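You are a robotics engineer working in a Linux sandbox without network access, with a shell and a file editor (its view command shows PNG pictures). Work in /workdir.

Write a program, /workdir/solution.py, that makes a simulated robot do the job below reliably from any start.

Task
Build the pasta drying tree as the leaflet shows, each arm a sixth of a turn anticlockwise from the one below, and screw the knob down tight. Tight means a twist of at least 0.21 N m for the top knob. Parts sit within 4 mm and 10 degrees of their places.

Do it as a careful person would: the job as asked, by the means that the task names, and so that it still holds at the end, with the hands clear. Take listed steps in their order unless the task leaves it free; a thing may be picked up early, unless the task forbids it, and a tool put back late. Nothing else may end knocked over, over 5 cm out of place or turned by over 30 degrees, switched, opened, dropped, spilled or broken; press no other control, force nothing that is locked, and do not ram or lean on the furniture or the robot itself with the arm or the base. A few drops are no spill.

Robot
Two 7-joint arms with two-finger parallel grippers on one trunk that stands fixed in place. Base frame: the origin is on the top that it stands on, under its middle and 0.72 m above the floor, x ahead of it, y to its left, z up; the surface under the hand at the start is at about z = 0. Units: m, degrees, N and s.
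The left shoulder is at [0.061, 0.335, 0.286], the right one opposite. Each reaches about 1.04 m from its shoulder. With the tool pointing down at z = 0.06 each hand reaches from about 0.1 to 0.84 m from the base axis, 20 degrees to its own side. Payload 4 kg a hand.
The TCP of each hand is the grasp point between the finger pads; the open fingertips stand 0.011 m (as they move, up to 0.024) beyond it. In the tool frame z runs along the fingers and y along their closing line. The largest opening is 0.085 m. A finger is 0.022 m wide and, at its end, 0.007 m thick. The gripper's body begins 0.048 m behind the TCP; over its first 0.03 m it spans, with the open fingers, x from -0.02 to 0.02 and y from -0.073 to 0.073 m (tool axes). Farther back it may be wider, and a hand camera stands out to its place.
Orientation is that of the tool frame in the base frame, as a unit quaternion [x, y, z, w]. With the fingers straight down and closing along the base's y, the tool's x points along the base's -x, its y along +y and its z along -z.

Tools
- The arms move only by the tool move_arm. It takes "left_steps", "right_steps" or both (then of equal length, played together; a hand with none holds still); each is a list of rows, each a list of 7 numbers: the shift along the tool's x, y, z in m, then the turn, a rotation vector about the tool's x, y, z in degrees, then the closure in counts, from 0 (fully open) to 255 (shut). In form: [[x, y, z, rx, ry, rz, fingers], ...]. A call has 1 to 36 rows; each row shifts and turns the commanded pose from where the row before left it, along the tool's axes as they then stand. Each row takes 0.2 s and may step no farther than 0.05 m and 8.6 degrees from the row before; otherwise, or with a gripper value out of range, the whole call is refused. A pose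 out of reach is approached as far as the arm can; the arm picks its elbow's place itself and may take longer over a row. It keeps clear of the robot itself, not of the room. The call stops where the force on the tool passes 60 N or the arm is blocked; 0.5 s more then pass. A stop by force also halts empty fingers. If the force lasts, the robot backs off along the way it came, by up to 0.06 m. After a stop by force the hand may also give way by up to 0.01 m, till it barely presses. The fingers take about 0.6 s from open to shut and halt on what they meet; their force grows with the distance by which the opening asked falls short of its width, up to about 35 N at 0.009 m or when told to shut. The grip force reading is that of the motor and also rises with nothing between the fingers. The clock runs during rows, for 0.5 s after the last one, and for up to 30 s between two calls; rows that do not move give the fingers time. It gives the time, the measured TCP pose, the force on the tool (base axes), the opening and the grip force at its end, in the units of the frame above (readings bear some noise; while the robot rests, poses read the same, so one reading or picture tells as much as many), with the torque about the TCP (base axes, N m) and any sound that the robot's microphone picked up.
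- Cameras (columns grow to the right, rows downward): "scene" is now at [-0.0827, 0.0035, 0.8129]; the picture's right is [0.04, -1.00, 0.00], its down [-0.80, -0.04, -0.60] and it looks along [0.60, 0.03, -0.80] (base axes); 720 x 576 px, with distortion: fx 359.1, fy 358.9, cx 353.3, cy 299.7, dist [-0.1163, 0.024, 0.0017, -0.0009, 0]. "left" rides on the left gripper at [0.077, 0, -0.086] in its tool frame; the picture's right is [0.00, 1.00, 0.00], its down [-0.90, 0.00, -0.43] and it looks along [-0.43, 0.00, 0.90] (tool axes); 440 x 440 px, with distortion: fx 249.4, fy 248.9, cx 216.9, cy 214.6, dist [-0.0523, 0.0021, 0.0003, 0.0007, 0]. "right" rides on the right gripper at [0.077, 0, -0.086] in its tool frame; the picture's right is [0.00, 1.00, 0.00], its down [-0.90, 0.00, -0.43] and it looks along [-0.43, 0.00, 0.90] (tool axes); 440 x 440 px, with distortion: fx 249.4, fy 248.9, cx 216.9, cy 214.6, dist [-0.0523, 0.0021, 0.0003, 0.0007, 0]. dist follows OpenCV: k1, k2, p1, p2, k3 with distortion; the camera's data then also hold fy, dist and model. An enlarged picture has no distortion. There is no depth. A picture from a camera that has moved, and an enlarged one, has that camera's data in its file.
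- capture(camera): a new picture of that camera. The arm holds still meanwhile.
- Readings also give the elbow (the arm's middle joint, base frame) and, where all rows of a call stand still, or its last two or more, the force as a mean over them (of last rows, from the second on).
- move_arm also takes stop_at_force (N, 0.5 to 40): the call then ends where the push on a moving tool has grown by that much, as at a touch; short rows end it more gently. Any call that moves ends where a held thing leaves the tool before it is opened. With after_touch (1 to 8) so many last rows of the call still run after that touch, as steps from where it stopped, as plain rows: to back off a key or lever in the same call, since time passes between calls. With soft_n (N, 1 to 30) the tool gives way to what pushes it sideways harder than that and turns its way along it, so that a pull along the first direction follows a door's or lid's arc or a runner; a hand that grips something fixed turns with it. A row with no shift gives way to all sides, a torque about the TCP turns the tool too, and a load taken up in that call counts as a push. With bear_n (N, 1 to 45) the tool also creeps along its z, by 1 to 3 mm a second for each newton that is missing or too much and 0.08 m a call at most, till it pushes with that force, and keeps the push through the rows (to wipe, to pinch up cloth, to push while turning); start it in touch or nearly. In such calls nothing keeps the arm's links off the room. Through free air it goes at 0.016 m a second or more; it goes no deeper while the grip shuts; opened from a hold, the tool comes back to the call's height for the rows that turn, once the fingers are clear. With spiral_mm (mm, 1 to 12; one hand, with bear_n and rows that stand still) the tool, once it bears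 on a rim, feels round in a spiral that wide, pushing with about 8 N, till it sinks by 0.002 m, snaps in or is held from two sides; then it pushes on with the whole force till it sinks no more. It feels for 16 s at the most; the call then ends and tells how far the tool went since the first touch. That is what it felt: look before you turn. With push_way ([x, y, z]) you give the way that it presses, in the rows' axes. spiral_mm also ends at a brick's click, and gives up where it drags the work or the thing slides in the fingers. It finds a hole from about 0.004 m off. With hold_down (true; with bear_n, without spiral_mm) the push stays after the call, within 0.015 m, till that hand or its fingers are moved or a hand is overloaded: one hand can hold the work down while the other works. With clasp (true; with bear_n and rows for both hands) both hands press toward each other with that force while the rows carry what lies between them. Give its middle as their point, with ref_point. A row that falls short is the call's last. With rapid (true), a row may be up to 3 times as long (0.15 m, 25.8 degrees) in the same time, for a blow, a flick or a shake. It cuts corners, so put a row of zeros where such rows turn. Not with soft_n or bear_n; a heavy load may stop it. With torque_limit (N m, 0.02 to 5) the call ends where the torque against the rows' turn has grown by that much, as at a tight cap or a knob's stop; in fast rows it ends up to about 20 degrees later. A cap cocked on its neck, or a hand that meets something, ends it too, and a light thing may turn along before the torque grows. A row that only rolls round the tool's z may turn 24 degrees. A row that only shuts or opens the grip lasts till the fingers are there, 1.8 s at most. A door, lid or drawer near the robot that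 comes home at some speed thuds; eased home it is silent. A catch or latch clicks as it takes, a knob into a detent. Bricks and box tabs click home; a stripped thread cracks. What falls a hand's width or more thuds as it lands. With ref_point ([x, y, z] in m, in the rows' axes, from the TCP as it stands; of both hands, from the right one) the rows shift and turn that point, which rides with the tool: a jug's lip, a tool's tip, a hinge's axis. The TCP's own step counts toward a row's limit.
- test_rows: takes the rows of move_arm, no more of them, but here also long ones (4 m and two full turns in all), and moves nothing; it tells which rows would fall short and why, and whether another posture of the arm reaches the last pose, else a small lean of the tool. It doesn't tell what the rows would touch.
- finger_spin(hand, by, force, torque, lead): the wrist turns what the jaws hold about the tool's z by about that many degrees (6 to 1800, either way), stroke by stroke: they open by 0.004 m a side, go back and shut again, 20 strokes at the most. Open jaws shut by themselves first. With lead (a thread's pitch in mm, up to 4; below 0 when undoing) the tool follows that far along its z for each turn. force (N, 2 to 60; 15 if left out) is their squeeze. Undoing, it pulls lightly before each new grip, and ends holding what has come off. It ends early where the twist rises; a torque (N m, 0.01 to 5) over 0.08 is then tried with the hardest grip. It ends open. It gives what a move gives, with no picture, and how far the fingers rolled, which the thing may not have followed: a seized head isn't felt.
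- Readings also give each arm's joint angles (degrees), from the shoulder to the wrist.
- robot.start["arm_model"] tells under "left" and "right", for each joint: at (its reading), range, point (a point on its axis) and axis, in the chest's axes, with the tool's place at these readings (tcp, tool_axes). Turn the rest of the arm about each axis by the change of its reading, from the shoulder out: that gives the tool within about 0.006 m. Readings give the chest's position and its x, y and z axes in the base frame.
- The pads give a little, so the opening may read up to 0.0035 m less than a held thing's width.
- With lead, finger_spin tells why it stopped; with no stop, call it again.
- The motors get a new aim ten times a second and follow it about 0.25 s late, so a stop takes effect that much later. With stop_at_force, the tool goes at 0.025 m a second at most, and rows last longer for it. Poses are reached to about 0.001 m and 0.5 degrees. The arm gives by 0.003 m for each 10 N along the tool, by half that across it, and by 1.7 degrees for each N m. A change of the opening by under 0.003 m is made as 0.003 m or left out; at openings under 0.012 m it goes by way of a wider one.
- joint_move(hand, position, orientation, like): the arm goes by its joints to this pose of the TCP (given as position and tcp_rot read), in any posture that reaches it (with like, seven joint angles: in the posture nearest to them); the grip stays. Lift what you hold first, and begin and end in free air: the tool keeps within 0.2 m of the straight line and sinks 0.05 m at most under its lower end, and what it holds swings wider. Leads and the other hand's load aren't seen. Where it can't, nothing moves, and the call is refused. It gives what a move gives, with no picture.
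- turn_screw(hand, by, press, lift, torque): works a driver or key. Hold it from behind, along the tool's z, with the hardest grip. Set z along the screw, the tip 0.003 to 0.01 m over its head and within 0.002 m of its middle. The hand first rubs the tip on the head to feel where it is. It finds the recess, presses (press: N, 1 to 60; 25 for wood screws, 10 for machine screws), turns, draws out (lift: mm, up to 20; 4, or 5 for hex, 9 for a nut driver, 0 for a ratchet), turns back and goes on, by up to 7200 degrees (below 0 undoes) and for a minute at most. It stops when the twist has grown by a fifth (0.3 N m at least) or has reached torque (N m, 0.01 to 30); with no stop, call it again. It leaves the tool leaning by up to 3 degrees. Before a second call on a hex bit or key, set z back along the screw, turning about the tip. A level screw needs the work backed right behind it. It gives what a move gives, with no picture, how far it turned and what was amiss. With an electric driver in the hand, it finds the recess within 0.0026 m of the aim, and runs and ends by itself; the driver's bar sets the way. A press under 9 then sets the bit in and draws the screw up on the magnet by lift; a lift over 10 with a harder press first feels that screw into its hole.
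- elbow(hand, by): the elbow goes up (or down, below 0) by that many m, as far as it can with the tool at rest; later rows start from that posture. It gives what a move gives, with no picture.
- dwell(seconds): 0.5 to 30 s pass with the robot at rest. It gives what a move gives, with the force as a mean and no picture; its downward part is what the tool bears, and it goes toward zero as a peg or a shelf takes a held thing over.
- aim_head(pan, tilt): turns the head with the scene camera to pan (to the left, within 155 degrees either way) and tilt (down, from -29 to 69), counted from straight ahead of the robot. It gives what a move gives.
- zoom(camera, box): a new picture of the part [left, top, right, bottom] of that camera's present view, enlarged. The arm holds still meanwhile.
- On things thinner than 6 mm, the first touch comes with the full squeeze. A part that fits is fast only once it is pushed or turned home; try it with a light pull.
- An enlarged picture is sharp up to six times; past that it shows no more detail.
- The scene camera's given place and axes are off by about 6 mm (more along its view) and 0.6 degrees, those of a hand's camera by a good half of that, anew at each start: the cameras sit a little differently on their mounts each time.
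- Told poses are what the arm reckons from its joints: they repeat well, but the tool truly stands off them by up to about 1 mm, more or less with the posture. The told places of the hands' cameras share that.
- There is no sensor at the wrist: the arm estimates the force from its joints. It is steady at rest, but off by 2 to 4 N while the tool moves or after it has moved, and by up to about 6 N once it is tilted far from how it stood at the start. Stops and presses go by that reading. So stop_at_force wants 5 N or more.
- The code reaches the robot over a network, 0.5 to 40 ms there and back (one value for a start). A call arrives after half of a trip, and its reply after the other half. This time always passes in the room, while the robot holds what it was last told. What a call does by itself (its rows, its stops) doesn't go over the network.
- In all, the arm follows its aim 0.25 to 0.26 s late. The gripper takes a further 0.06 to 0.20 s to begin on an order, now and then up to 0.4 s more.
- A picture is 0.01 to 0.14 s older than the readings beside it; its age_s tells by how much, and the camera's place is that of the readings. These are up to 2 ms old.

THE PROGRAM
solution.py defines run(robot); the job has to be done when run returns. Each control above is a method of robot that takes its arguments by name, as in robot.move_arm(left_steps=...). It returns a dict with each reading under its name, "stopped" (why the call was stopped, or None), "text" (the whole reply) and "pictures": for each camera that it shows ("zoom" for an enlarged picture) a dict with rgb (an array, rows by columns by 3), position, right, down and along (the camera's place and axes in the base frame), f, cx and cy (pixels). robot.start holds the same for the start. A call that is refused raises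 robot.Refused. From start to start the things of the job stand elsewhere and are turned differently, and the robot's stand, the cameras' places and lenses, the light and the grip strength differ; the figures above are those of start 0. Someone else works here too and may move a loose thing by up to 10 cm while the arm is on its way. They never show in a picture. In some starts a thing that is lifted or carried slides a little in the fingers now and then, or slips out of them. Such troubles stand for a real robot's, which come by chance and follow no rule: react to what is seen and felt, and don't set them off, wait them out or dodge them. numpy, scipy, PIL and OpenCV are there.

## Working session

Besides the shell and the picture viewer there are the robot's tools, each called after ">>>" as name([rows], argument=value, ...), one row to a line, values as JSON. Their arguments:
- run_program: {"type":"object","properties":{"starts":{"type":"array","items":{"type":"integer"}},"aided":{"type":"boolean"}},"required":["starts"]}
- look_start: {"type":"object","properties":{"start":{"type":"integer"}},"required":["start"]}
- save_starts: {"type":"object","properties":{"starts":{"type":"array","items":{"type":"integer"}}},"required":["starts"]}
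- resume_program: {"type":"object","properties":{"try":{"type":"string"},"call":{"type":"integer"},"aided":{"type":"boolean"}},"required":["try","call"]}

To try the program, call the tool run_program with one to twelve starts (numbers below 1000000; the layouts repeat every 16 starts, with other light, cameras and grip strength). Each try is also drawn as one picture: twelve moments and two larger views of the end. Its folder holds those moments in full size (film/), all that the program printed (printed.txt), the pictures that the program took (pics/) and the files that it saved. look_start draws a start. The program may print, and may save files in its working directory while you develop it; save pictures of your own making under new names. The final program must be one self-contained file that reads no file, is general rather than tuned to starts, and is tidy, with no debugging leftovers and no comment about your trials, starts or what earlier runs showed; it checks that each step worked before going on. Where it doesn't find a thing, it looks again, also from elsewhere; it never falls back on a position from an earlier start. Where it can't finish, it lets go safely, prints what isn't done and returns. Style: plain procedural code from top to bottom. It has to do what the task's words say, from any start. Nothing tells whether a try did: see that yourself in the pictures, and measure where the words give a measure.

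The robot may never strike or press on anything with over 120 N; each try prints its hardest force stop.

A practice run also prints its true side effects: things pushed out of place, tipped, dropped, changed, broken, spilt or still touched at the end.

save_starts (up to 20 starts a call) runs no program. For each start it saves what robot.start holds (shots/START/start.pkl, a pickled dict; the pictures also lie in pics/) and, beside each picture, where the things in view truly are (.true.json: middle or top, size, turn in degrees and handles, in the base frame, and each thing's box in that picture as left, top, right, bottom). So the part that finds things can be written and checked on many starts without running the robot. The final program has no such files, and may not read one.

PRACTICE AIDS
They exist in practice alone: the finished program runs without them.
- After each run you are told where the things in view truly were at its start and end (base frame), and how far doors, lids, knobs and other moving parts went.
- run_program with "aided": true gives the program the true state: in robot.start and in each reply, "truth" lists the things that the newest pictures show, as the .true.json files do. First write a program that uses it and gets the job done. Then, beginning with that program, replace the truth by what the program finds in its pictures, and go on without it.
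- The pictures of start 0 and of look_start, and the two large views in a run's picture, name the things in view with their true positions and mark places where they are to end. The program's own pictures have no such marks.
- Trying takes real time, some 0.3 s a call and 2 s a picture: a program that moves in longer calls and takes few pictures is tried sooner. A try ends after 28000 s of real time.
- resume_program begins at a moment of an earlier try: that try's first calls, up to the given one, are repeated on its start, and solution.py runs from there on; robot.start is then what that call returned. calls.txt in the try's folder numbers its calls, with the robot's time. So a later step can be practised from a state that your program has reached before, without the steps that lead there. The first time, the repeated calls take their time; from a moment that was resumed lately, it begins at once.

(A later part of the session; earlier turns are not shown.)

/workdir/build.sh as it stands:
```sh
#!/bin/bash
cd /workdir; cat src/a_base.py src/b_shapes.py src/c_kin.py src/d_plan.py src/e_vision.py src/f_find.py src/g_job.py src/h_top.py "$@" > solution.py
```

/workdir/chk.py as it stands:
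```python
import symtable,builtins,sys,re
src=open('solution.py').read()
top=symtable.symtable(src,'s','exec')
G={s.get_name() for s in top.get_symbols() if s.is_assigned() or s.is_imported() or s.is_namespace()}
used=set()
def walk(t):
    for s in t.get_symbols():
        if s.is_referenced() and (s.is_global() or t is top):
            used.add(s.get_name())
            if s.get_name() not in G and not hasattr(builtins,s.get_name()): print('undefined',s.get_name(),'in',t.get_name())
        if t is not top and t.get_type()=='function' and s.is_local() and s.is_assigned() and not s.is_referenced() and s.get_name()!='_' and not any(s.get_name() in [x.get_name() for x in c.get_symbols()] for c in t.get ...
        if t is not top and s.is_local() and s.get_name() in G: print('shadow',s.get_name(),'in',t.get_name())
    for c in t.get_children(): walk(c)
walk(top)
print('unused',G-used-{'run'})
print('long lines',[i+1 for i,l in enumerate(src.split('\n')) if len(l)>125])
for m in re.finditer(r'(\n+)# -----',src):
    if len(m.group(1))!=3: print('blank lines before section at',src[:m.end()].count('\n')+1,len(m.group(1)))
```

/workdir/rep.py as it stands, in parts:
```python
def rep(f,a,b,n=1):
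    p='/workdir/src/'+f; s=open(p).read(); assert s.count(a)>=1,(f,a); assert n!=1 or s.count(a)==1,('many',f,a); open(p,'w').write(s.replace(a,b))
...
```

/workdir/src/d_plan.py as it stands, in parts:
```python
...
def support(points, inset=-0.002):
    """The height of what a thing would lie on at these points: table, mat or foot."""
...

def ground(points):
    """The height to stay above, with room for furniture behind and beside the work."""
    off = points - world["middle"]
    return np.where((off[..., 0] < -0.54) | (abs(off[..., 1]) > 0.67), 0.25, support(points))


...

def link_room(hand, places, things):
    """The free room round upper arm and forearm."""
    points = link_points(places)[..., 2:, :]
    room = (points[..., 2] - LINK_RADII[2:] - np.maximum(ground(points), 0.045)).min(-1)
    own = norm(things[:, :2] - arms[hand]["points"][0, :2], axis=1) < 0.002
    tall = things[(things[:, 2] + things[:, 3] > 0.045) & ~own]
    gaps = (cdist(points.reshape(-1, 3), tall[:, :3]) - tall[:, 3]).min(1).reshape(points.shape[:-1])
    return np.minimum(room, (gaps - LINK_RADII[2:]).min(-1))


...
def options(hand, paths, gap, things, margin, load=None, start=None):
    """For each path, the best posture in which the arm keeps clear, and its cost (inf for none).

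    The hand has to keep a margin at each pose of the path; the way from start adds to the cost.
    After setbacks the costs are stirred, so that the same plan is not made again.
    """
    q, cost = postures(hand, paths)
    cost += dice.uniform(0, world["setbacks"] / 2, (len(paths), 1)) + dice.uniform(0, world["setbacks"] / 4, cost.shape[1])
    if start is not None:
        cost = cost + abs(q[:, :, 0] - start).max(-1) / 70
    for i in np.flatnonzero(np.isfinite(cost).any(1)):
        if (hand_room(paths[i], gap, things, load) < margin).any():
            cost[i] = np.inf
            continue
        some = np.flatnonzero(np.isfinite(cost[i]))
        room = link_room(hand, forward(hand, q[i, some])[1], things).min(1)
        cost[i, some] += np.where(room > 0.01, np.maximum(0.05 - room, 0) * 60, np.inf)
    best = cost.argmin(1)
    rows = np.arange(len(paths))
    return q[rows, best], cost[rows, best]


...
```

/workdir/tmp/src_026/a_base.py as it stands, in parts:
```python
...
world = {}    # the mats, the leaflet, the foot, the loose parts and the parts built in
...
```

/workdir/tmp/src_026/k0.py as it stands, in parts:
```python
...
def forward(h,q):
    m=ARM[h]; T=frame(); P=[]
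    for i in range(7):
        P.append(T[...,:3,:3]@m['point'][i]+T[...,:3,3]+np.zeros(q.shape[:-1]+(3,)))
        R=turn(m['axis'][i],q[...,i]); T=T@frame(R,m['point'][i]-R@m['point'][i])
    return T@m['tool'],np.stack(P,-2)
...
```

```bash
cd /workdir && cat src/a_base.py src/g_job.py
```

```text
"""Builds the pasta drying tree: column, spindle, six arms with spacer rings between them, knob.

Poses are 4 x 4 matrices in the base frame. Lengths are in m and angles in degrees, but for the
outlines of parts and hands, which are in mm. A part's z is its axis, upward in the finished tree;
its x points to a corner of its hexagon, which on a drying arm is the way of the rod.
"""
import itertools

import cv2
import numpy as np
from numpy.linalg import inv, norm
from scipy.optimize import least_squares
from scipy.sparse.csgraph import dijkstra
from scipy.spatial.distance import cdist
from scipy.spatial.transform import Rotation

X, Y, Z = np.eye(3)
HANDS = ("left", "right")
OTHER = {"left": "right", "right": "left"}

now = {}      # the robot and its latest readings
arms = {}     # for each hand: its arm's geometry, its camera, its grip and what it holds
world = {}    # the mats, the leaflet, the foot, the loose parts and the parts built in
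dice = np.random.default_rng(0)


class Setback(Exception):
    """A step did not work and has to be tried afresh."""


# ---------------------------------------------------------------- geometry

def unit(v):
    return v / np.maximum(norm(v, axis=-1, keepdims=True), 1e-12)


def wrap(angle, period=360):
    return (angle + period / 2) % period - period / 2


def grid(*values):
    """All combinations of the values, as one flat array for each."""
    return [v.ravel() for v in np.meshgrid(*values, indexing="ij")]


def pose(rotation=np.eye(3), place=(0, 0, 0)):
    rotation, place = np.asarray(rotation, float), np.asarray(place, float)
    T = np.zeros(np.broadcast_shapes(rotation.shape[:-2], place.shape[:-1]) + (4, 4))
    T[..., :3, :3], T[..., :3, 3], T[..., 3, 3] = rotation, place, 1
    return T


def shift(x=0.0, y=0.0, z=0.0):
    return pose(place=np.stack(np.broadcast_arrays(x, y, z), -1))


def turn(axis, angle):
    a = np.radians(np.asarray(angle, float))[..., None, None]
    K = np.cross(np.eye(3), axis)
    return pose(np.eye(3) + np.sin(a) * K + (1 - np.cos(a)) * (K @ K))


def nudge(x):
    """The pose for a shift x[:3] and a rotation vector x[3:] in radians."""
    return pose(Rotation.from_rotvec(x[3:]).as_matrix(), x[:3])


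def carry(T, points):
    return points @ np.swapaxes(T[..., :3, :3], -1, -2) + T[..., None, :3, 3]


def heading(T):
    return np.degrees(np.arctan2(T[..., 1, 0], T[..., 0, 0]))


def apart(A, B):
    """The distance and the angle between two poses."""
    angle = np.degrees(Rotation.from_matrix(A[:3, :3].T @ B[:3, :3]).magnitude())
    return norm(A[:3, 3] - B[:3, 3]), angle


def upright(place, angle):
    return pose(place=place) @ turn(Z, angle)


def pointing(azimuth, tilt):
    """The tool tilted from straight down toward an azimuth; at a positive tilt its camera is on top."""
    return turn(Z, azimuth) @ turn(Y, -np.asarray(tilt, float)) @ turn(X, 180)


# ---------------------------------------------------------------- gripping

ROD = turn(Y, 90)
ALL_ROUND = np.arange(0, 360, 15)
HEX_ROUND = np.arange(0, 360, 30)
ALONG_ROD = (0, 180, 10, -10, 170, 190, 20, -20, 160, 200)
BOTH_FACES = [np.eye(4), FLIP]
SIDEWAYS = (-105, -90, -75, 75, 90, 105)
ENDWAYS = (-38, 142, -25, 155)
PEG_IN_VIEW = (-78, -66, -88, -55)
CORNER = (-0.0066, 0.0036)
# A grip: its width; the sections that it may close on; its azimuths (None for any) and tilts from the
# section's axis; where the section's middle lies on the pads, across them and back from their tips.
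# A part's first grip is the one to fit it with: the camera sees part and seat together and the hand
# stays clear of the tree. The others serve to pick it up and pass it to the other hand, the handiest first.
GRIPS = {
    "foot": [(0.038, shift(z=[-0.01]), None, (0, 25, 45), 0, 0.006)],
    "column": [(0.030, shift(z=[0.058, 0.05, 0.066]), None, PEG_IN_VIEW, 0, 0.008),
               (0.030, shift(z=[0.1, 0.015, 0.06]), None, SIDEWAYS, 0, 0.008)],
    "spindle": [(0.013, shift(z=[0.062, 0.05, 0.075]), HEX_ROUND, PEG_IN_VIEW, 0, 0.008),
                (0.013, shift(z=[0.11, 0.09, 0.14, 0.152, 0.022]), None, SIDEWAYS, 0, 0.006),
                (0.013, shift(z=[0.15, 0.11, 0.03]), None, ENDWAYS, *CORNER)],
    "arm": [(0.028, BOTH_FACES, ALONG_ROD, (52,), *CORNER),
            (0.010, ROD @ shift(z=[0.1, 0.085, 0.125, 0.06]), None, SIDEWAYS, 0, 0.0048),
            (0.028, shift(z=[0.004]), ALONG_ROD, (0,), 0, 0.0022),
            (0.010, ROD @ shift(z=[0.135, 0.1, 0.05]), None, ENDWAYS, *CORNER),
            (0.010, ROD @ shift(z=[0.06, 0.045, 0.032, 0.085, 0.11, 0.135]), None, SIDEWAYS, 0, 0.003),
            (0.028, BOTH_FACES, ALONG_ROD, (35, 62, 70), *CORNER)],
    "ring": [(0.025, BOTH_FACES, None, (52,), *CORNER),
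             (0.025, [np.eye(4)], None, (0, 180, 20, -20, 160, -160, 60, -60, 120, -120), 0, 0.005),
             (0.025, shift(z=[0.004]), None, (0,), 0, 0.0022),
             (0.025, BOTH_FACES, None, (35, 62, 70), *CORNER),
             (0.025, [np.eye(4)], None, (90, -90, 75, -75, 105, -105, 40, -40, 140, -140), 0, 0.005)],
    "knob": [(0.032, shift(z=[0.013, 0.02, 0.029]), None, (0,), 0, 0.007),
             (0.032, shift(z=[0.03]), None, (90, -90, 110, -110), 0, 0.007),
             (0.025, shift(z=[0.006]), None, (90, -90, 115, -115, 135, -135, 160, -160, 180), 0, 0.007),
             (0.032, shift(z=[0.03]), None, (65, -65, 45, -45, 25, -25, 135, -135), 0, 0.007)],
}
LIFTS = (0.09, 0.025)      # how high a part is lifted at first; the second is for parts under the tree
SLACKS = (0.016, 0.009)    # how much wider than a part the fingers come up to it
BACK = shift(z=-0.08)      # from here the camera looks at a part before the hand moves in
ABOVE_KNOB = shift(z=-0.022)
FARTHEST = 0.605           # up to this far from a shoulder, a drying arm can be fitted whichever way it points


def grips(grip, part):
    """The tool poses of a grip in the part's frame, each with a cost that grows down the grip's lists."""
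    width, sections, azimuths, tilts, across, back = grip
    poses, costs = [], []
    for k, section in enumerate(sections):
        up = (part @ section)[2]
        turns = np.degrees(np.arctan2(up[1], up[0])) + ALL_ROUND if azimuths is None else np.array(azimuths)
        azimuth, rank = grid(turns, np.arange(len(tilts)))
        poses.append(section @ pointing(azimuth, np.array(tilts)[rank]) @ shift(-across, 0, back - fingertip(width)))
        costs.append(0.2 * k + 0.15 * rank)
    return np.concatenate(poses), np.concatenate(costs)


def regrip(grip, part, wanted):
    """The grip's tool pose, for the part where it is now, that is most like the pose wanted."""
    kind_of_turn = grip[2]
    poses = grips((*grip[:2], np.arange(0, 360, 1) if kind_of_turn is None else kind_of_turn, *grip[3:]), part)[0]
    tools = part @ poses
    unlike = norm((tools - wanted)[:, :3, :3], axis=(1, 2)) + 10 * norm((tools - wanted)[:, :3, 3], axis=1)
    return tools[unlike.argmin()]


def next_seat():
    """The pose in which the next part ends, but for its turn about the axis."""
    return world["built"][0]["pose"] @ shift(z=STEPS[len(world["built"]) - 1][1])


def spindle_tip():
    return world["built"][0]["pose"][2, 3] + 0.290


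def right_way_up(kind, held):
    """Rings and arms are alike on both faces; the face toward the hand is taken as their top."""
    return held @ FLIP if kind in ("ring", "arm") and held[2, 2] > 0 else held


def fitting_path(kind, held, goal):
    """The tool's poses for fitting a part: looking at the seat, over it, half way, seated, drawn back."""
    seated = goal @ inv(held)
    if kind in ("column", "spindle"):
        rise, aside = 0.03, shift(z=0.008)
    else:
        rise = spindle_tip() - goal[..., 2, 3] + (0.004 if kind == "knob" else 0.011)
        ahead = unit(seated[..., :3, 0] * [1, 1, 0])
        side = goal[..., :3, 1] if kind == "arm" else np.cross(Z, ahead)
        side = side * np.where((side * ahead).sum(-1, keepdims=True) < 0, -1, 1)
        aside = pose(place=0.008 * Z - 0.035 * ahead - (0 if kind == "knob" else 0.024) * side)
    over = shift(z=rise) @ seated
    drawn_back = seated @ (ABOVE_KNOB if kind == "knob" else shift(z=-0.07))
    return paths_of(aside @ over, over, shift(z=rise / 2) @ seated, seated, drawn_back)


def plan_fitting(hand, kind, held, things, start=None):
    """The cheapest way for a hand to fit a part held like this: cost, goal and joint angles."""
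    held = right_way_up(kind, held)
    spins = ALL_ROUND if kind in ("ring", "knob") else np.arange(0, 360, 60)
    lower_arms = [p for p in world["built"] if p["kind"] == "arm"]
    if kind == "arm" and lower_arms:
        spins = np.array([heading(lower_arms[-1]["pose"]) + 60 - heading(next_seat())])
    goals = next_seat() @ turn(Z, spins)
    q, cost = options(hand, fitting_path(kind, held, goals), WIDTH[kind] + SLACKS[1], things, 0.001, start=start)
    return cost.min(), goals[cost.argmin()], q[cost.argmin()]


def fits_from(kind, held):
    """Whether a part sits in the fingers nearly enough as the fitting grip has it."""
    T = inv(right_way_up(kind, held))
    tilt = np.degrees(np.arctan2(T[2, 0], -T[2, 2]))
    if abs(T[2, 1]) > 0.2:
        return False
    if kind in ("column", "spindle"):
        return -95 < tilt < -45 and 0.035 < T[2, 3] < 0.1
    if kind == "knob":
        return abs(tilt) < 6 and norm(held[:2, 3]) < 0.005
    return 46 < tilt < 75 and norm(held[:3, 3] - [-0.005, 0, 0.02]) < 0.009


def onward_costs(hand, kind, poses, things):
    """For tool poses in a part's frame, the cost of fitting the part with that grip."""
    known, costs = {}, []
    for T in poses:
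        held = right_way_up(kind, inv(T))
        key = tuple(np.round(inv(held)[2] if kind in ("ring", "knob") else held.ravel(), 3))
        if key not in known:
            known[key] = plan_fitting(hand, kind, held, things)[0]
        costs.append(known[key])
    return np.array(costs)


def plan_pick(part, lift, grip, slack):
    """The cheapest way to pick a part up with a grip: cost, hand, tool pose and joint angles."""
    kind, things = part["kind"], obstacles(part)
    poses, extra = grips(grip, part["pose"])
    tools = part["pose"] @ poses
    usable = (tools[:, 2, 2] < -0.3) & (abs(tools[:, 2, 1]) < 0.27)
    usable[usable] = hand_room(tools[usable], grip[0], things[:0]) > 0
    poses, tools, extra = poses[usable], tools[usable], extra[usable] + 25 * tools[usable, 2, 1] ** 2
    for T in world["misses"]:
        extra += 5 * np.exp(-norm((tools - T) * [1, 1, 1, 33], axis=(1, 2)) ** 2)
    best = (np.inf,)
    for hand in HANDS if usable.any() else ():
        q, cost = options(hand, paths_of(tools @ BACK, tools, shift(z=lift) @ tools), grip[0] + slack, things,
                          0.0005, start=joints(hand))
        cost += extra
        some = np.argsort(cost)[:min(np.isfinite(cost).sum(), 8)]
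        if grip is GRIPS[kind][0]:
            cost[some] += onward_costs(hand, kind, poses[some], things)
        elif (hand == "left") != (kind == "ring"):
            cost[some] += 3
        for i in some:
            if cost[i] < best[0]:
                best = (cost[i], hand, tools[i], q[i])
    return best


def close_on(hand, kind, part, grip, target):
    """Moves the open hand in on a part and shuts it."""
    ready, gap = tool(hand), arms[hand]["asked"]
    settle(hand, target @ shift(z=-0.025))
    glide(hand, target, stop_at_force=10)
    if apart(tool(hand), target)[0] > 0.004:
        glide(hand, ready)
        raise Setback(f"the fingers ran into something at the {kind}")
    set_fingers(hand, SHUT)
    if not max(grip[0] - 0.009, 0.005) < opening(hand) < grip[0] + 0.004:
        set_fingers(hand, max(gap, opening(hand) + 0.004))
        glide(hand, ready)
        raise Setback(f"the fingers did not close on the {kind}")
    arms[hand]["load"] = dict(kind=kind, held=inv(tool(hand)) @ part, gap=opening(hand))


def let_go(hand, slack=SLACKS[0], back=0.07):
    set_fingers(hand, max(opening(hand), arms[hand]["load"]["gap"]) + slack)
    arms[hand]["load"] = None
    glide(hand, tool(hand) @ shift(z=-back), step=0.02)


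def holds(hand):
    return opening(hand) > max(arms[hand]["load"]["gap"] - 0.005, 0.004)


def rolled(kind, T):
    """A long part's pose, rolled about its length by all angles that look different."""
    return T @ MIDDLES[kind] @ turn(X, np.arange(-75, 91, 15)) @ inv(MIDDLES[kind])


def find_rod(hand, view):
    """Looks for a thin part that has slid far or swung round between the pads; gives its pose and score."""
    load, pads = arms[hand]["load"], tool(hand) @ shift(z=0.018)
    kind, middle = load["kind"], tool(hand) @ load["held"] @ MIDDLES[load["kind"]]
    slid = middle @ shift(x=(inv(middle) @ pads)[0, 3] + np.arange(-0.07, 0.07, 0.004))
    swing, roll = grid(np.arange(0, 360, 3), [0, 90])
    swung = [pads @ turn(Y, swing) @ shift(x=along) @ turn(X, roll) for along in np.arange(-0.066, 0.067, 0.012)]
    fits, give, small = [], (0.001, 0.001, 0.5, 0.5), halved(view)
    for middles in [slid] + swung:
        guesses = [T for T in middles @ inv(MIDDLES[kind]) if unhidden(view, bulk(kind, T)[:, :3]).mean() > 0.25]
        if guesses:
            poses = slide(small, SHAPES[kind], np.array(guesses), 0.006, 0.0005)[0]
            fits += [fit([view], SHAPES[kind], T, give) for T in poses[:4]]
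    fits.sort(key=lambda f: -merit(view, kind, *f))
    fits = [search(view, SHAPES[kind], rolled(kind, T), 0.002, give) for T, _ in fits[:6]]
    return max(fits, key=lambda f: merit(view, kind, *f), default=(None, 0.0))


def check_load(hand, view=None):
    """Measures how the part sits in the fingers; gives the score of that."""
    load = arms[hand]["load"]
    kind, expected = load["kind"], tool(hand) @ load["held"]
    if opening(hand) < 0.004:
        raise Setback(f"the {kind} has slipped out of the fingers")
    pads = tool(hand) @ shift(z=0.018)
    view = view or close_up(hand, (pads[:3, 3] + expected[:3, 3]) / 2, 0.05)
    spins = {"column": (0, -12, 12, 25), "spindle": (0, -12, 12, 25), "arm": (0, -5, 5)}.get(kind, (0,))
    fits = [search(view, SHAPES[kind], expected @ turn(Z, spins), 0.005, FREE)]
    if best_of(fits)[1] < 0.55:
        swung = pads @ turn(Y, np.arange(-42, 43, 6)) @ inv(pads) @ expected
        fits.append(search(view, SHAPES[kind], swung, 0.02, FREE))
    if best_of(fits)[1] < 0.7 and kind == "arm":
        fits.append(search(view, SHAPES[kind], rolled(kind, best_of(fits)[0]), 0.006, FREE))
    if best_of(fits)[1] < 0.45 and kind in ("arm", "spindle") and opening(hand) < 0.016:
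        fits.append(find_rod(hand, whole_view(view["hand"])))
    found, score = best_of(fits)
    if score > 0.35:
        load["held"] = inv(tool(hand)) @ found
    return score


def look_again(hand, part, target):
    """Measures anew, from close by, how a part lies that a hand is about to pick up."""
    kind, T = part["kind"], part["pose"]
    middle = T @ MIDDLES[kind]
    if kind in LONG:
        view = close_up(hand, (2 * middle[:3, 3] + target[:3, 3]) / 3, 0.105)
< truncated lines 329-332 >
...3]), [kind])
    score, _, T = identify(view, candidates, 0.012)
    if score < min(0.42, 0.75 * part["score"]):
        raise Setback(f"the {kind} is not where it was")
    part["pose"] = T


def pick(kind):
    """Picks up a part of this kind, if it can with the grip that fits it; tells by which hand."""
    parts = sorted((p for p in world["loose"] if p["kind"] == kind),
                   key=lambda p: (misses(p), p["score"] < SURE[kind], norm(p["pose"][:2, 3] - next_seat()[:2, 3])))
    choices = itertools.product(parts, LIFTS, GRIPS[kind], SLACKS)
    plans = ((choice, plan_pick(*choice)) for choice in choices)
    choice, plan = next(((c, p) for c, p in plans if p[0] < 25), (None, None))
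    if not plan:
        for part in parts:
            doubt(part["pose"][:3, 3])
        raise Setback(f"no {kind} is within reach" if parts else f"no {kind} is to be found")
    (part, lift, grip, slack), (_, hand, planned, q) = choice, plan
    set_fingers(hand, grip[0] + slack)
    before = part["pose"]
    try:
        travel(hand, planned @ BACK, q)
        look_again(hand, part, planned)
        target = regrip(grip, part["pose"], pose(place=(part["pose"] - before)[:3, 3]) @ planned)
        if hand_room(target[None], opening(hand), obstacles(part))[0] > -0.0015 and apart(target, planned)[1] < 20:
            close_on(hand, kind, part["pose"], grip, target)
            world["loose"] = [p for p in world["loose"] if p is not part]
            settle(hand, shift(z=lift) @ tool(hand))
            get_clear(hand, 0.03)
    except Setback:
        world["misses"].append(planned)
        doubt(planned[:3, 3])
        raise
    if not arms[hand]["load"]:
        raise Setback(f"the {kind} lies otherwise than it seemed")
    if grip is GRIPS[kind][0]:
        check_load(hand)
    return hand


def put_down(hand):
    """Lays what a hand holds on a free spot of the table, turned so that it lies as low as it can."""
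    kind, held, body = arms[hand]["load"]["kind"], arms[hand]["load"]["held"], load_of(hand)
    x, y, azimuth, tilt = grid(np.arange(-0.15, 0.11, 0.05), np.arange(-0.5, 0.51, 0.05), np.arange(0, 360, 45),
                               np.arange(-60, 61, 4))
    tools = pose(place=world["middle"] + np.column_stack([x, y, 0 * x])) @ pointing(azimuth, tilt)
    tools = tools[norm(tools[:, :2, 3] - tool(hand)[:2, 3], axis=1) < 0.35]
    points = carry(tools, body[:, :3])
    under = support(points, -0.015)
    gaps = (points[..., 2] - body[:, 3] - under).min(1)
    costs = 500 * ((points[..., 2] - under).mean(1) - gaps) + 1000 * np.ptp(under, axis=1)
    tools, things = shift(z=-gaps) @ tools, np.vstack([obstacles(), body_of(OTHER[hand])])
    for some in np.array_split(np.argsort(costs)[:4000], 40):
        free = hand_room(shift(z=0.03) @ tools[some], opening(hand), things + [0, 0, 0.03, 0], body) > 0.025
        paths = paths_of(shift(z=0.08) @ tools[some], shift(z=0.003) @ tools[some], tools[some] @ BACK)[free]
        if not free.any():
            continue
        q, cost = options(hand, paths, opening(hand) + SLACKS[0], things, 0.0, start=joints(hand))
        if np.isfinite(cost.min()):
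            path = paths[cost.argmin()]
            travel(hand, path[0], q[cost.argmin()])
            glide(hand, shift(z=-0.006) @ path[1], step=0.01, stop_at_force=7)
            let_go(hand)
            doubt(path[1, :3, 3])
            return
    raise Setback(f"there is no free spot for the {kind}")


def shell_of(hand, slack=0.0):
    """A hand as it stands now, as close-set balls."""
    shell = hand_balls(opening(hand) + slack, 0.004)
    return balls(carry(tool(hand), shell[:, :3]), shell[:, 3])


def plan_meeting(giver, grip):
    """Where the other hand can take the giver's part: cost, both tool poses and both sets of joint angles."""
    taker, load = OTHER[giver], arms[giver]["load"]
    kind, holding = load["kind"], inv(load["held"])
    part = tool(giver) @ load["held"]
    poses, extra = grips(grip, part)
    room = hand_room(shift(z=1) @ part @ poses, grip[0] + SLACKS[1], shell_of(giver, SLACKS[1]) + [0, 0, 1, 0])
    poses, extra = poses[room > 0.003], (extra + 100 * np.maximum(0.02 - room, 0))[room > 0.003]
    if grip is GRIPS[kind][0]:
        extra += onward_costs(taker, kind, poses, obstacles())
    poses, extra = poses[np.isfinite(extra)], extra[np.isfinite(extra)]
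    if not len(poses):
        return (np.inf,)
    count = 6000
    which = dice.integers(len(poses), size=count)
    places = world["middle"] * [1, 1, 0] + dice.uniform([-0.2, -0.4, 0.08], [0.12, 0.4, 0.35], (count, 3))
    parts = pose(Rotation.from_quat(dice.normal(size=(count, 4))).as_matrix(), places)
    gives, takes = parts @ holding, parts @ poses[which]
    paths = {giver: paths_of(gives, gives @ BACK), taker: paths_of(takes @ BACK, takes)}
    cramped = np.maximum(0.2 - cdist(places[:, :2], world["fixed"][:, :2]).min(1), 0)
    cost = extra[which] + exposure(places) + 30 * cramped + 1.5 * (gives[:, 2, 2] + takes[:, 2, 2])
    some = np.flatnonzero((gives[:, 2, 2] < 0.3) & (takes[:, 2, 2] < 0.3))
    for hand in HANDS:
        q, awkward = postures(hand, paths[hand][some])
        cost[some] += (awkward + abs(q[:, :, 0] - joints(hand)).max(-1) / 70).min(1)
        some = some[np.isfinite(cost[some])]
    things = obstacles()
    for i in some[np.argsort(cost[some])][:200]:
        give, clear = options(giver, paths[giver][[i]], opening(giver), things, 0.04, load_of(giver), joints(giver))
        if np.isfinite(clear[0]):
            links = balls(link_points(forward(giver, give[0, 0])[1]), LINK_RADII)
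            take, clear = options(taker, paths[taker][[i]], grip[0], np.vstack([things, links]), 0.04, None, joints(taker))
            if np.isfinite(clear[0]):
                return cost[i], gives[i], takes[i], give[0], take[0]
    return (np.inf,)


def hand_over(giver):
    """Passes a part to the other hand, if it can into the grip that fits it; tells that hand."""
    taker, kind = OTHER[giver], arms[giver]["load"]["kind"]
    for grip in GRIPS[kind]:
        plan = plan_meeting(giver, grip)
        if np.isfinite(plan[0]):
            break
    else:
        raise Setback(f"the hands can't meet to pass the {kind}")
    _, gives, takes, giver_joints, taker_joints = plan
    wanted = inv(gives) @ takes
    travel(giver, gives, giver_joints)
    set_fingers(taker, grip[0] + SLACKS[0])
    travel(taker, tool(giver) @ wanted @ BACK, taker_joints, meeting=True)
    target, reach = tool(giver) @ wanted, 0.09 if kind in LONG else 0.045
    if check_load(giver, close_up(taker, (2 * target[:3, 3] + tool(giver)[:3, 3]) / 3, reach)) < 0.35:
        raise Setback(f"the {kind} can't be made out in the other hand")
    part = tool(giver) @ arms[giver]["load"]["held"]
    found = regrip(grip, part, target)
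    distance, angle = apart(found, target)
    if distance > 0.025 or angle > 20 or hand_room(found[None], opening(taker), shell_of(giver))[0] < -0.0015:
        raise Setback(f"the {kind} has shifted in the fingers")
    close_on(taker, kind, part, grip, found)
    let_go(giver)
    check_load(taker)
    return taker


# ---------------------------------------------------------------- fitting

def move_tree(change):
    for part in world["built"]:
        part["pose"] = change @ part["pose"]


def remoteness(places):
    """How far places are from the nearer shoulder."""
    return cdist(places[:, :2], [arm["points"][1, :2] for arm in arms.values()]).min(1)


def draw_foot_in():
    """Slides the foot a little toward the robot, by the shortest free way that brings the whole tree within reach."""
    foot, grip = world["built"][0], GRIPS["foot"][0]
    way, length = grid(np.arange(90, 271, 10), np.arange(0.02, 0.121, 0.01))
    moves = turn(Z, way)[:, :3, 0] * length[:, None]
    rim = carry(foot["pose"], hoop(0.08, -0.04, 0, 48)[:, :3])
    swept, things = np.concatenate([rim + share * moves[:, None] for share in (0.5, 1)], 1), obstacles(foot)
    blocked = [(support(points) == MAT_TOP).any() or (cdist(points, things[:, :3]) < things[:, 3]).any() for points in swept]
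    cost = length + 10 * np.maximum(remoteness(foot["pose"][:3, 3] + moves) - FARTHEST + 0.015, 0) + 10 * np.array(blocked)
    if cost.min() > 1:
        raise Setback("the foot is too far off and hemmed in")
    poses, extra = grips(grip, foot["pose"])
    tools, move = foot["pose"] @ poses, pose(place=moves[cost.argmin()])
    paths = paths_of(tools @ BACK, tools, move @ tools, move @ tools @ BACK)
    hand, path = send_a_hand(paths, grip[0] + 0.025, things, 0.001, extra)
    close_on(hand, "foot", foot["pose"], grip, path[1])
    glide(hand, path[2], step=0.01)
    move_tree(shift(*(tool(hand) - path[1])[:2, 3]))
    let_go(hand)


def sight_seat(hand, kind, goal):
    """Sees the held part and its seat in one picture; gives the goal as corrected by it, and the pose to aim at."""
    below, held = world["built"][-1], tool(hand) @ arms[hand]["load"]["held"]
    if kind in ("column", "spindle"):
        view = close_up(hand, held[:3, 3] - 0.012 * Z, 0.042)
        seen, score = search(view, SHAPES[below["kind"]], below["pose"][None], 0.01, (0.003, 0.0015, 0.7, 4))
        mouth = carry(seen, np.array([[0, 0, 0.115 * (kind == "spindle")]]))[0]
    else:
        spindle = world["built"][2]["pose"]
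        view = close_up(hand, (held[:3, 3] + carry(spindle, 0.165 * Z[None])[0]) / 2, 0.045)
        seen, score = search(view, SHAPES["tip"], spindle[None], 0.012, (0.004, 0.0007, 0.5, 3))
        mouth = carry(seen, 0.17 * Z[None])[0]
    if score < 0.35:
        world["tree in doubt"] = True
        raise Setback(f"the seat of the {kind} can't be made out")
    if check_load(hand, view) < 0.35 or not fits_from(kind, arms[hand]["load"]["held"]):
        raise Setback(f"the {kind} has shifted in the fingers")
    spin = wrap(heading(seen) - heading(goal), 60) * (kind not in ("ring", "knob"))
    found = upright([*mouth[:2], goal[2, 3]], heading(goal) + spin * (kind == "column"))
    move_tree(found @ inv(goal))
    return found, found @ turn(Z, spin / 2 * (kind != "column"))


def lower(hand, aim):
    """Lowers the held part to its seat; tells how high over the seat it came to rest."""
    held = arms[hand]["load"]["held"]
    for height in (max((tool(hand) @ held)[2, 3] - aim[2, 3] - 0.03, 0), -0.002):
        if not holds(hand) or glide(hand, shift(z=height) @ aim @ inv(held), step=0.005, stop_at_force=9):
            break
    return (tool(hand) @ held)[2, 3] - aim[2, 3]


def darker_than_below(view, T):
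    """Whether the wall of a ring at T is darker than that of the hub under it, which has much the same outline."""
    eye = (inv(T) @ view["pose"])[:3, 3]
    angle, height = grid(np.degrees(np.arctan2(eye[1], eye[0])) + np.arange(-40, 41, 10), [-0.003, 0, 0.003])
    walls = [(T @ turn(Z, angle) @ shift(radius, 0, height + z))[:, :3, 3] for radius, z in ((0.0125, 0), (0.014, -0.014))]
    ring, hub = (np.median(sample(view["smooth"], project(view, wall)[None])[..., 1]) for wall in walls)
    return ring < 0.72 * hub


def look_on_tree(hand, kind, aim, heights):
    """Looks for a part on the tree, at these heights over its seat; gives its pose or None."""
    view = close_up(hand, aim[:3, 3] + np.mean(heights) * Z, 0.04 + np.ptp(heights) / 2)
    outer = [s for s in SHAPES[kind] if not s["hole"] and "peg" not in s]
    fits = [search(v, outer, shift(z=heights) @ aim, radius, (0.002, 0.003, 5, 8))
            for v in (view, halved(view)) for radius in (0.002, 0.007)]
    for found, score in sorted(fits, key=lambda f: -f[1]):
        near = norm(found[:2, 3] - aim[:2, 3]) < 0.01
        if near and score > 0.5 and (kind != "ring" or found[2, 3] > aim[2, 3] + 0.006 or darker_than_below(view, found)):
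            return found
    return None


def confirm_last():
    """Looks at the tree from both sides for the part fitted last; takes it off the list if it is not there."""
    kind, seat = world["built"][-1]["kind"], world["built"][-1]["pose"]
    for side in (1, -1):
        try:
            hand = hover(seat[:3, 3], 0.12, (50, 35, 65), side * np.arange(30, 151, 30))
        except Setback:
            continue
        found = look_on_tree(hand, kind, seat, np.array([0, 0.003, 0.006]))
        if found is not None and found[2, 3] - seat[2, 3] < 0.008:
            return
    world["built"].pop()
    doubt(seat[:3, 3])
    raise Setback(f"the {kind} is not on its seat")


def fit_part(hand, goal, q):
    """Puts the held part on its seat and lets go of it, but for the knob; gives its pose and whether it is seen there."""
    load = arms[hand]["load"]
    kind = load["kind"]
    load["held"] = right_way_up(kind, load["held"])
    travel(hand, fitting_path(kind, load["held"], goal)[0, 0], q)
    goal, aim = sight_seat(hand, kind, goal)
    _, over, _, seated, drawn_back = fitting_path(kind, load["held"], aim)[0]
    rise = over[2, 3] - seated[2, 3]
    try:
        settle(hand, over)
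    except Setback:
        if holds(hand):
            raise
    for _ in range(3):
        rest = lower(hand, aim)
        if holds(hand) and rest > max(rise - 0.027, 0.008):
            glide(hand, over, step=0.01)
            raise Setback(f"the {kind} does not go on")
        if holds(hand) and kind == "knob":
            return goal, True
        let_go(hand, SLACKS[1], norm(drawn_back[:3, 3] - seated[:3, 3]))
        found = look_on_tree(hand, kind, aim, np.arange(max(rest, 0), max(rest - 0.04, -0.001), -0.006))
        if found is None:
            glide(hand, drawn_back)
            found = look_on_tree(hand, kind, aim, np.arange(0, np.clip(rest, 0.001, 0.05), 0.006))
        if found is None:
            break
        if found[2, 3] - goal[2, 3] < 0.006 and kind != "knob":
            return goal, True
        target = regrip(GRIPS[kind][0], found, shift(z=found[2, 3] - goal[2, 3]) @ seated)
        glide(hand, target @ inv(seated) @ drawn_back)
        close_on(hand, kind, found, GRIPS[kind][0], target)
    if arms[hand]["load"]:
        glide(hand, over, step=0.01)
        raise Setback(f"the {kind} does not go down to its seat")
    return goal, False


def add_next_part():
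    """Gets the next part into the grip that fits it, and fits it."""
    kind = STEPS[len(world["built"]) - 1][0]
    if remoteness(next_seat()[None, :3, 3])[0] > FARTHEST and world["setbacks"] < 6:
        draw_foot_in()
    hand = next((h for h in HANDS if arms[h]["load"]), None) or pick(kind)
    for _ in range(4):
        held = arms[hand]["load"]["held"]
        if fits_from(kind, held):
            cost, goal, q = plan_fitting(hand, kind, held, obstacles(), joints(hand))
            if np.isfinite(cost):
                goal, seen = fit_part(hand, goal, q)
                world["built"].append(dict(kind=kind, pose=goal))
                return None if seen else confirm_last()
        hand = hand_over(hand)
    raise Setback(f"neither hand can fit the {kind}")
```

```bash
cd /workdir && cat src/h_top.py; sed -n 330,541p src/g_job.py | head -5
```

```text
# ---------------------------------------------------------------- the knob

def spin_knob(hand, by, torque):
    """Turns the knob with the fingers, clockwise by that many degrees; tells whether the torque was reached."""
    reply = note(now["robot"].finger_spin(hand=hand, by=by, force=15, torque=torque, lead=1 if by > 0 else -1))
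    arms[hand].update(aim=None, asked=opening(hand), load=None)
    return "rose to the torque" in (reply["stopped"] or "")


def see_knob(hand):
    """The knob's pose on the spindle, as a hand over it sees it."""
    found = look_on_tree(hand, "knob", world["built"][-1]["pose"], np.array([0, 0.003, 0.006]))
    if found is None:
        confirm_last()
        raise Setback("the knob can't be made out from above")
    return found


def grip_knob():
    """Takes hold of the knob on the spindle from above; tells with which hand."""
    knob, grip = world["built"][-1], GRIPS["knob"][0]
    tools = knob["pose"] @ grips(grip, knob["pose"])[0][:len(ALL_ROUND)]
    hand, path = send_a_hand(paths_of(tools @ ABOVE_KNOB, tools), OPEN, obstacles(knob), 0.001)
    found = upright(see_knob(hand)[:3, 3], heading(knob["pose"]))
    set_fingers(hand, grip[0] + SLACKS[0])
    close_on(hand, "knob", found, grip, found @ inv(knob["pose"]) @ path[1])
    return hand


def leave_knob(hand):
    arms[hand]["load"] = None
    set_fingers(hand, OPEN)
    glide(hand, tool(hand) @ ABOVE_KNOB, step=0.02)


def screw_knob():
    """Screws the knob down till the twist is well over what is asked, and sees that it is down."""
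    cocked = False
    for _ in range(3):
        hand = next((h for h in HANDS if arms[h]["load"]), None) or grip_knob()
        if cocked:
            spin_knob(hand, -540, 0.4)
        tight = any(spin_knob(hand, 1080, 0.25) for _ in range(4))
        if tight:
            spin_knob(hand, 90, 0.31)
        leave_knob(hand)
        cocked = tight and see_knob(hand)[2, 3] - world["built"][-1]["pose"][2, 3] > 0.003
        if tight and not cocked:
            world["tight"] = True
            return
    raise Setback("the knob does not screw down tight")


def arm_offsets():
    """How far each drying arm that shows from above is turned from its place."""
    view = whole_view(hover(world["built"][-1]["pose"][:3, 3], 0.13))
    offsets = []
    for part in world["built"][3:-1:2]:
        guesses = part["pose"] @ turn(Z, np.arange(-15, 16, 1.5))
        T, score = search(view, SHAPES["arm"][2:], guesses, 0.002, (0.001, 0.002, 0.5, 10))
        if score > 0.5 and unhidden(view, carry(T, np.outer([0.06, 0.11, 0.16], X))).all():
            offsets.append(wrap(heading(T) - heading(part["pose"])))
    return offsets


def true_up():
    """Tightening takes up the play of the hexagons; this turns the tree back to the middle of it."""
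    for _ in range(3):
        offsets = arm_offsets()
        off = (max(offsets) + min(offsets)) / 2 if len(offsets) > 1 else 0
        if not 2.5 < abs(off) < 15:
            return
        hand = grip_knob()
        rows = [[0, 0, 0, 0, 0, float(off) / 8, counts(SHUT)]] * 8
        note(now["robot"].move_arm(**{hand + "_steps": rows}, torque_limit=0.1))
        arms[hand]["aim"] = None
        leave_knob(hand)


# ---------------------------------------------------------------- the job

def get_bearings():
    """Calibrates the hands' cameras and finds the layout, from other places if need be."""
    for tries_left in range(3, -1, -1):
        try:
            for hand in HANDS:
                calibrate(hand)
            return find_layout()
        except Setback:
            if not tries_left:
                raise
            for hand, outward in zip(HANDS, (0.07, -0.07)):
                glide(hand, shift(y=outward, z=0.03) @ tool(hand) @ turn(Z, 25))


def find_tree():
    """Finds out whether the foot still stands where it did."""
    place = world["built"][0]["pose"][:3, 3]
    if len(world["built"]) == 1:
        world["built"].clear()
        return doubt(place)
    view = whole_view(hover(place * [1, 1, 0], 0.45))
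    colour, marks, yaws, least = LOOKS[0][:4]
    for vote, mark in scan([view], colour, marks, yaws, place, 0.15, 0.0025, robot_balls())[:1]:
        if vote > least and norm(mark[:2, 3] - place[:2]) > 0.008:
            move_tree(shift(*(mark[:2, 3] - place[:2])))


def take_stock():
    """Finds out what the hands still hold, and where all the other parts are."""
    for hand in HANDS:
        load = arms[hand]["load"]
        if load:
            set_fingers(hand, SHUT)
            if opening(hand) < 0.004:
                arms[hand]["load"] = None
                doubt(tool(hand)[:3, 3])
            elif not holds(hand):
                load["gap"] = opening(hand)
                check_load(hand)
        get_clear(hand)
    if world.pop("tree in doubt", False):
        find_tree()
    survey()
    if not world["built"]:
        raise Setback("the foot is not to be found")


def empty_hands():
    for hand in HANDS:
        if arms[hand]["load"] and holds(hand):
            put_down(hand)


def persist(step):
    """Tries a step till it works, taking stock after each setback."""
    for setbacks in range(9):
        world["setbacks"] = setbacks
        try:
            if setbacks or not world["built"]:
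                take_stock()
            if setbacks in (4, 7):
                empty_hands()
                survey()
            return step()
        except Setback as setback:
            print(f"Setback: {setback}.")
            last = setback
    raise last


def clear_away():
    """Lays down what the hands hold and takes them away from the tree."""
    for hand in HANDS:
        try:
            get_clear(hand)
            if arms[hand]["load"]:
                put_down(hand)
            if world["built"]:
                tree = np.vstack([bulk(part["kind"], part["pose"]) for part in world["built"]])
                make_way(hand, tree + [0, 0, 0, 0.04])
        except Setback as setback:
            print(f"The {hand} hand stays where it is: {setback}.")


def run(robot):
    now["robot"] = robot
    note(robot.start)
    learn_arms(robot.start)
    world.update(loose=[], built=[], misses=[], doubts=[], setbacks=0, tight=False)
    try:
        get_bearings()
        while not world["tight"]:
            persist(add_next_part if len(world["built"]) <= len(STEPS) else screw_knob)
        persist(true_up)
        print("The tree is built and its knob is tight.")
    except Setback as setback:
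        left = [kind for kind, _ in STEPS[max(len(world["built"]) - 1, 0):]]
        print(f"Not done, because {setback}. Still to fit: {', '.join(left) or 'nothing'}. "
              f"The knob is {'' if world['tight'] else 'not '}tight.")
    if "fixed" in world:
        clear_away()
    count = 6000
    which = dice.integers(len(poses), size=count)
    places = world["middle"] * [1, 1, 0] + dice.uniform([-0.2, -0.4, 0.08], [0.12, 0.4, 0.35], (count, 3))
    parts = pose(Rotation.from_quat(dice.normal(size=(count, 4))).as_matrix(), places)
    gives, takes = parts @ holding, parts @ poses[which]
```

```bash
cd /workdir && python3 - <<'E'
from rep import *
f='d_plan.py'
rep(f,'''def ground(points):
    """The height to stay above, with room for furniture behind and beside the work."""
    off = points - world["middle"]
    return np.where((off[..., 0] < -0.54) | (abs(off[..., 1]) > 0.67), 0.25, support(points))''','''def ground(points, margin=0.0):
    """The height to stay above, with room for furniture behind and beside the work."""
    off = points - world["middle"]
    return np.where((off[..., 0] < margin - 0.54) | (abs(off[..., 1]) > 0.67 - margin), 0.25, support(points))''')
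rep(f,'''def link_room(hand, places, things):''','''def link_room(hand, places, things, margin=0.0):''')
rep(f,'''np.maximum(ground(points), 0.045)).min(-1)''','''np.maximum(ground(points, margin), 0.045)).min(-1)''')
rep(f,'''room = link_room(hand, forward(hand, q[i, some])[1], things).min(1)''','''room = link_room(hand, forward(hand, q[i, some])[1], things, 0.012).min(1)''')
E
./build.sh && python3 chk.py | grep -v -e shadow -e 'unused local'; timeout 500 python3 tmp/q4.py
```

```text
unused set()
long lines []
029_start103 2.3990949580241456 left [0.336 0.525 0.025] [-0.68   0.398 -0.616] q [ -14.   58.  -18.   86. -143.  -90.   10.] now [-38.  10.   3. 104.  -1.  66. 132.]
 room [0.128 0.025] [0.114 0.025]
   3 0.4
   3 0.7
   3 0.4
   3 0.4
   3 0.6
   3 0.4
plan link [0.06] hand [0.029] [0.025] off [[-0.088  0.34   0.509]
 [ 0.074  0.294  0.308]
 [ 0.107  0.285  0.268]]
exact link [0.06] hand [0.025] [0.025] off [[-0.086  0.34   0.506]
 [ 0.076  0.294  0.305]
 [ 0.109  0.285  0.265]]
026_start95 1.33598823646112 left [0.499 0.492 0.033] [ 0.582 -0.532 -0.616] q [-85.  55. -38. 111. -36.  38. 132.] now [-31.  44. -43.  79. -21.  84. 111.]
 room [0.03  0.051] [0.03  0.051]
   3 0.1
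   3 0.1
   3 0.1
   3 0.1
   3 0.1
   3 0.2
plan link [0.171] hand [0.058] [0.052] off [[-0.396  0.591  0.531]
 [-0.24   0.611  0.321]
 [-0.209  0.615  0.279]]
exact link [0.168] hand [0.052] [0.052] off [[-0.394  0.596  0.525]
 [-0.238  0.615  0.315]
 [-0.207  0.619  0.273]]
```

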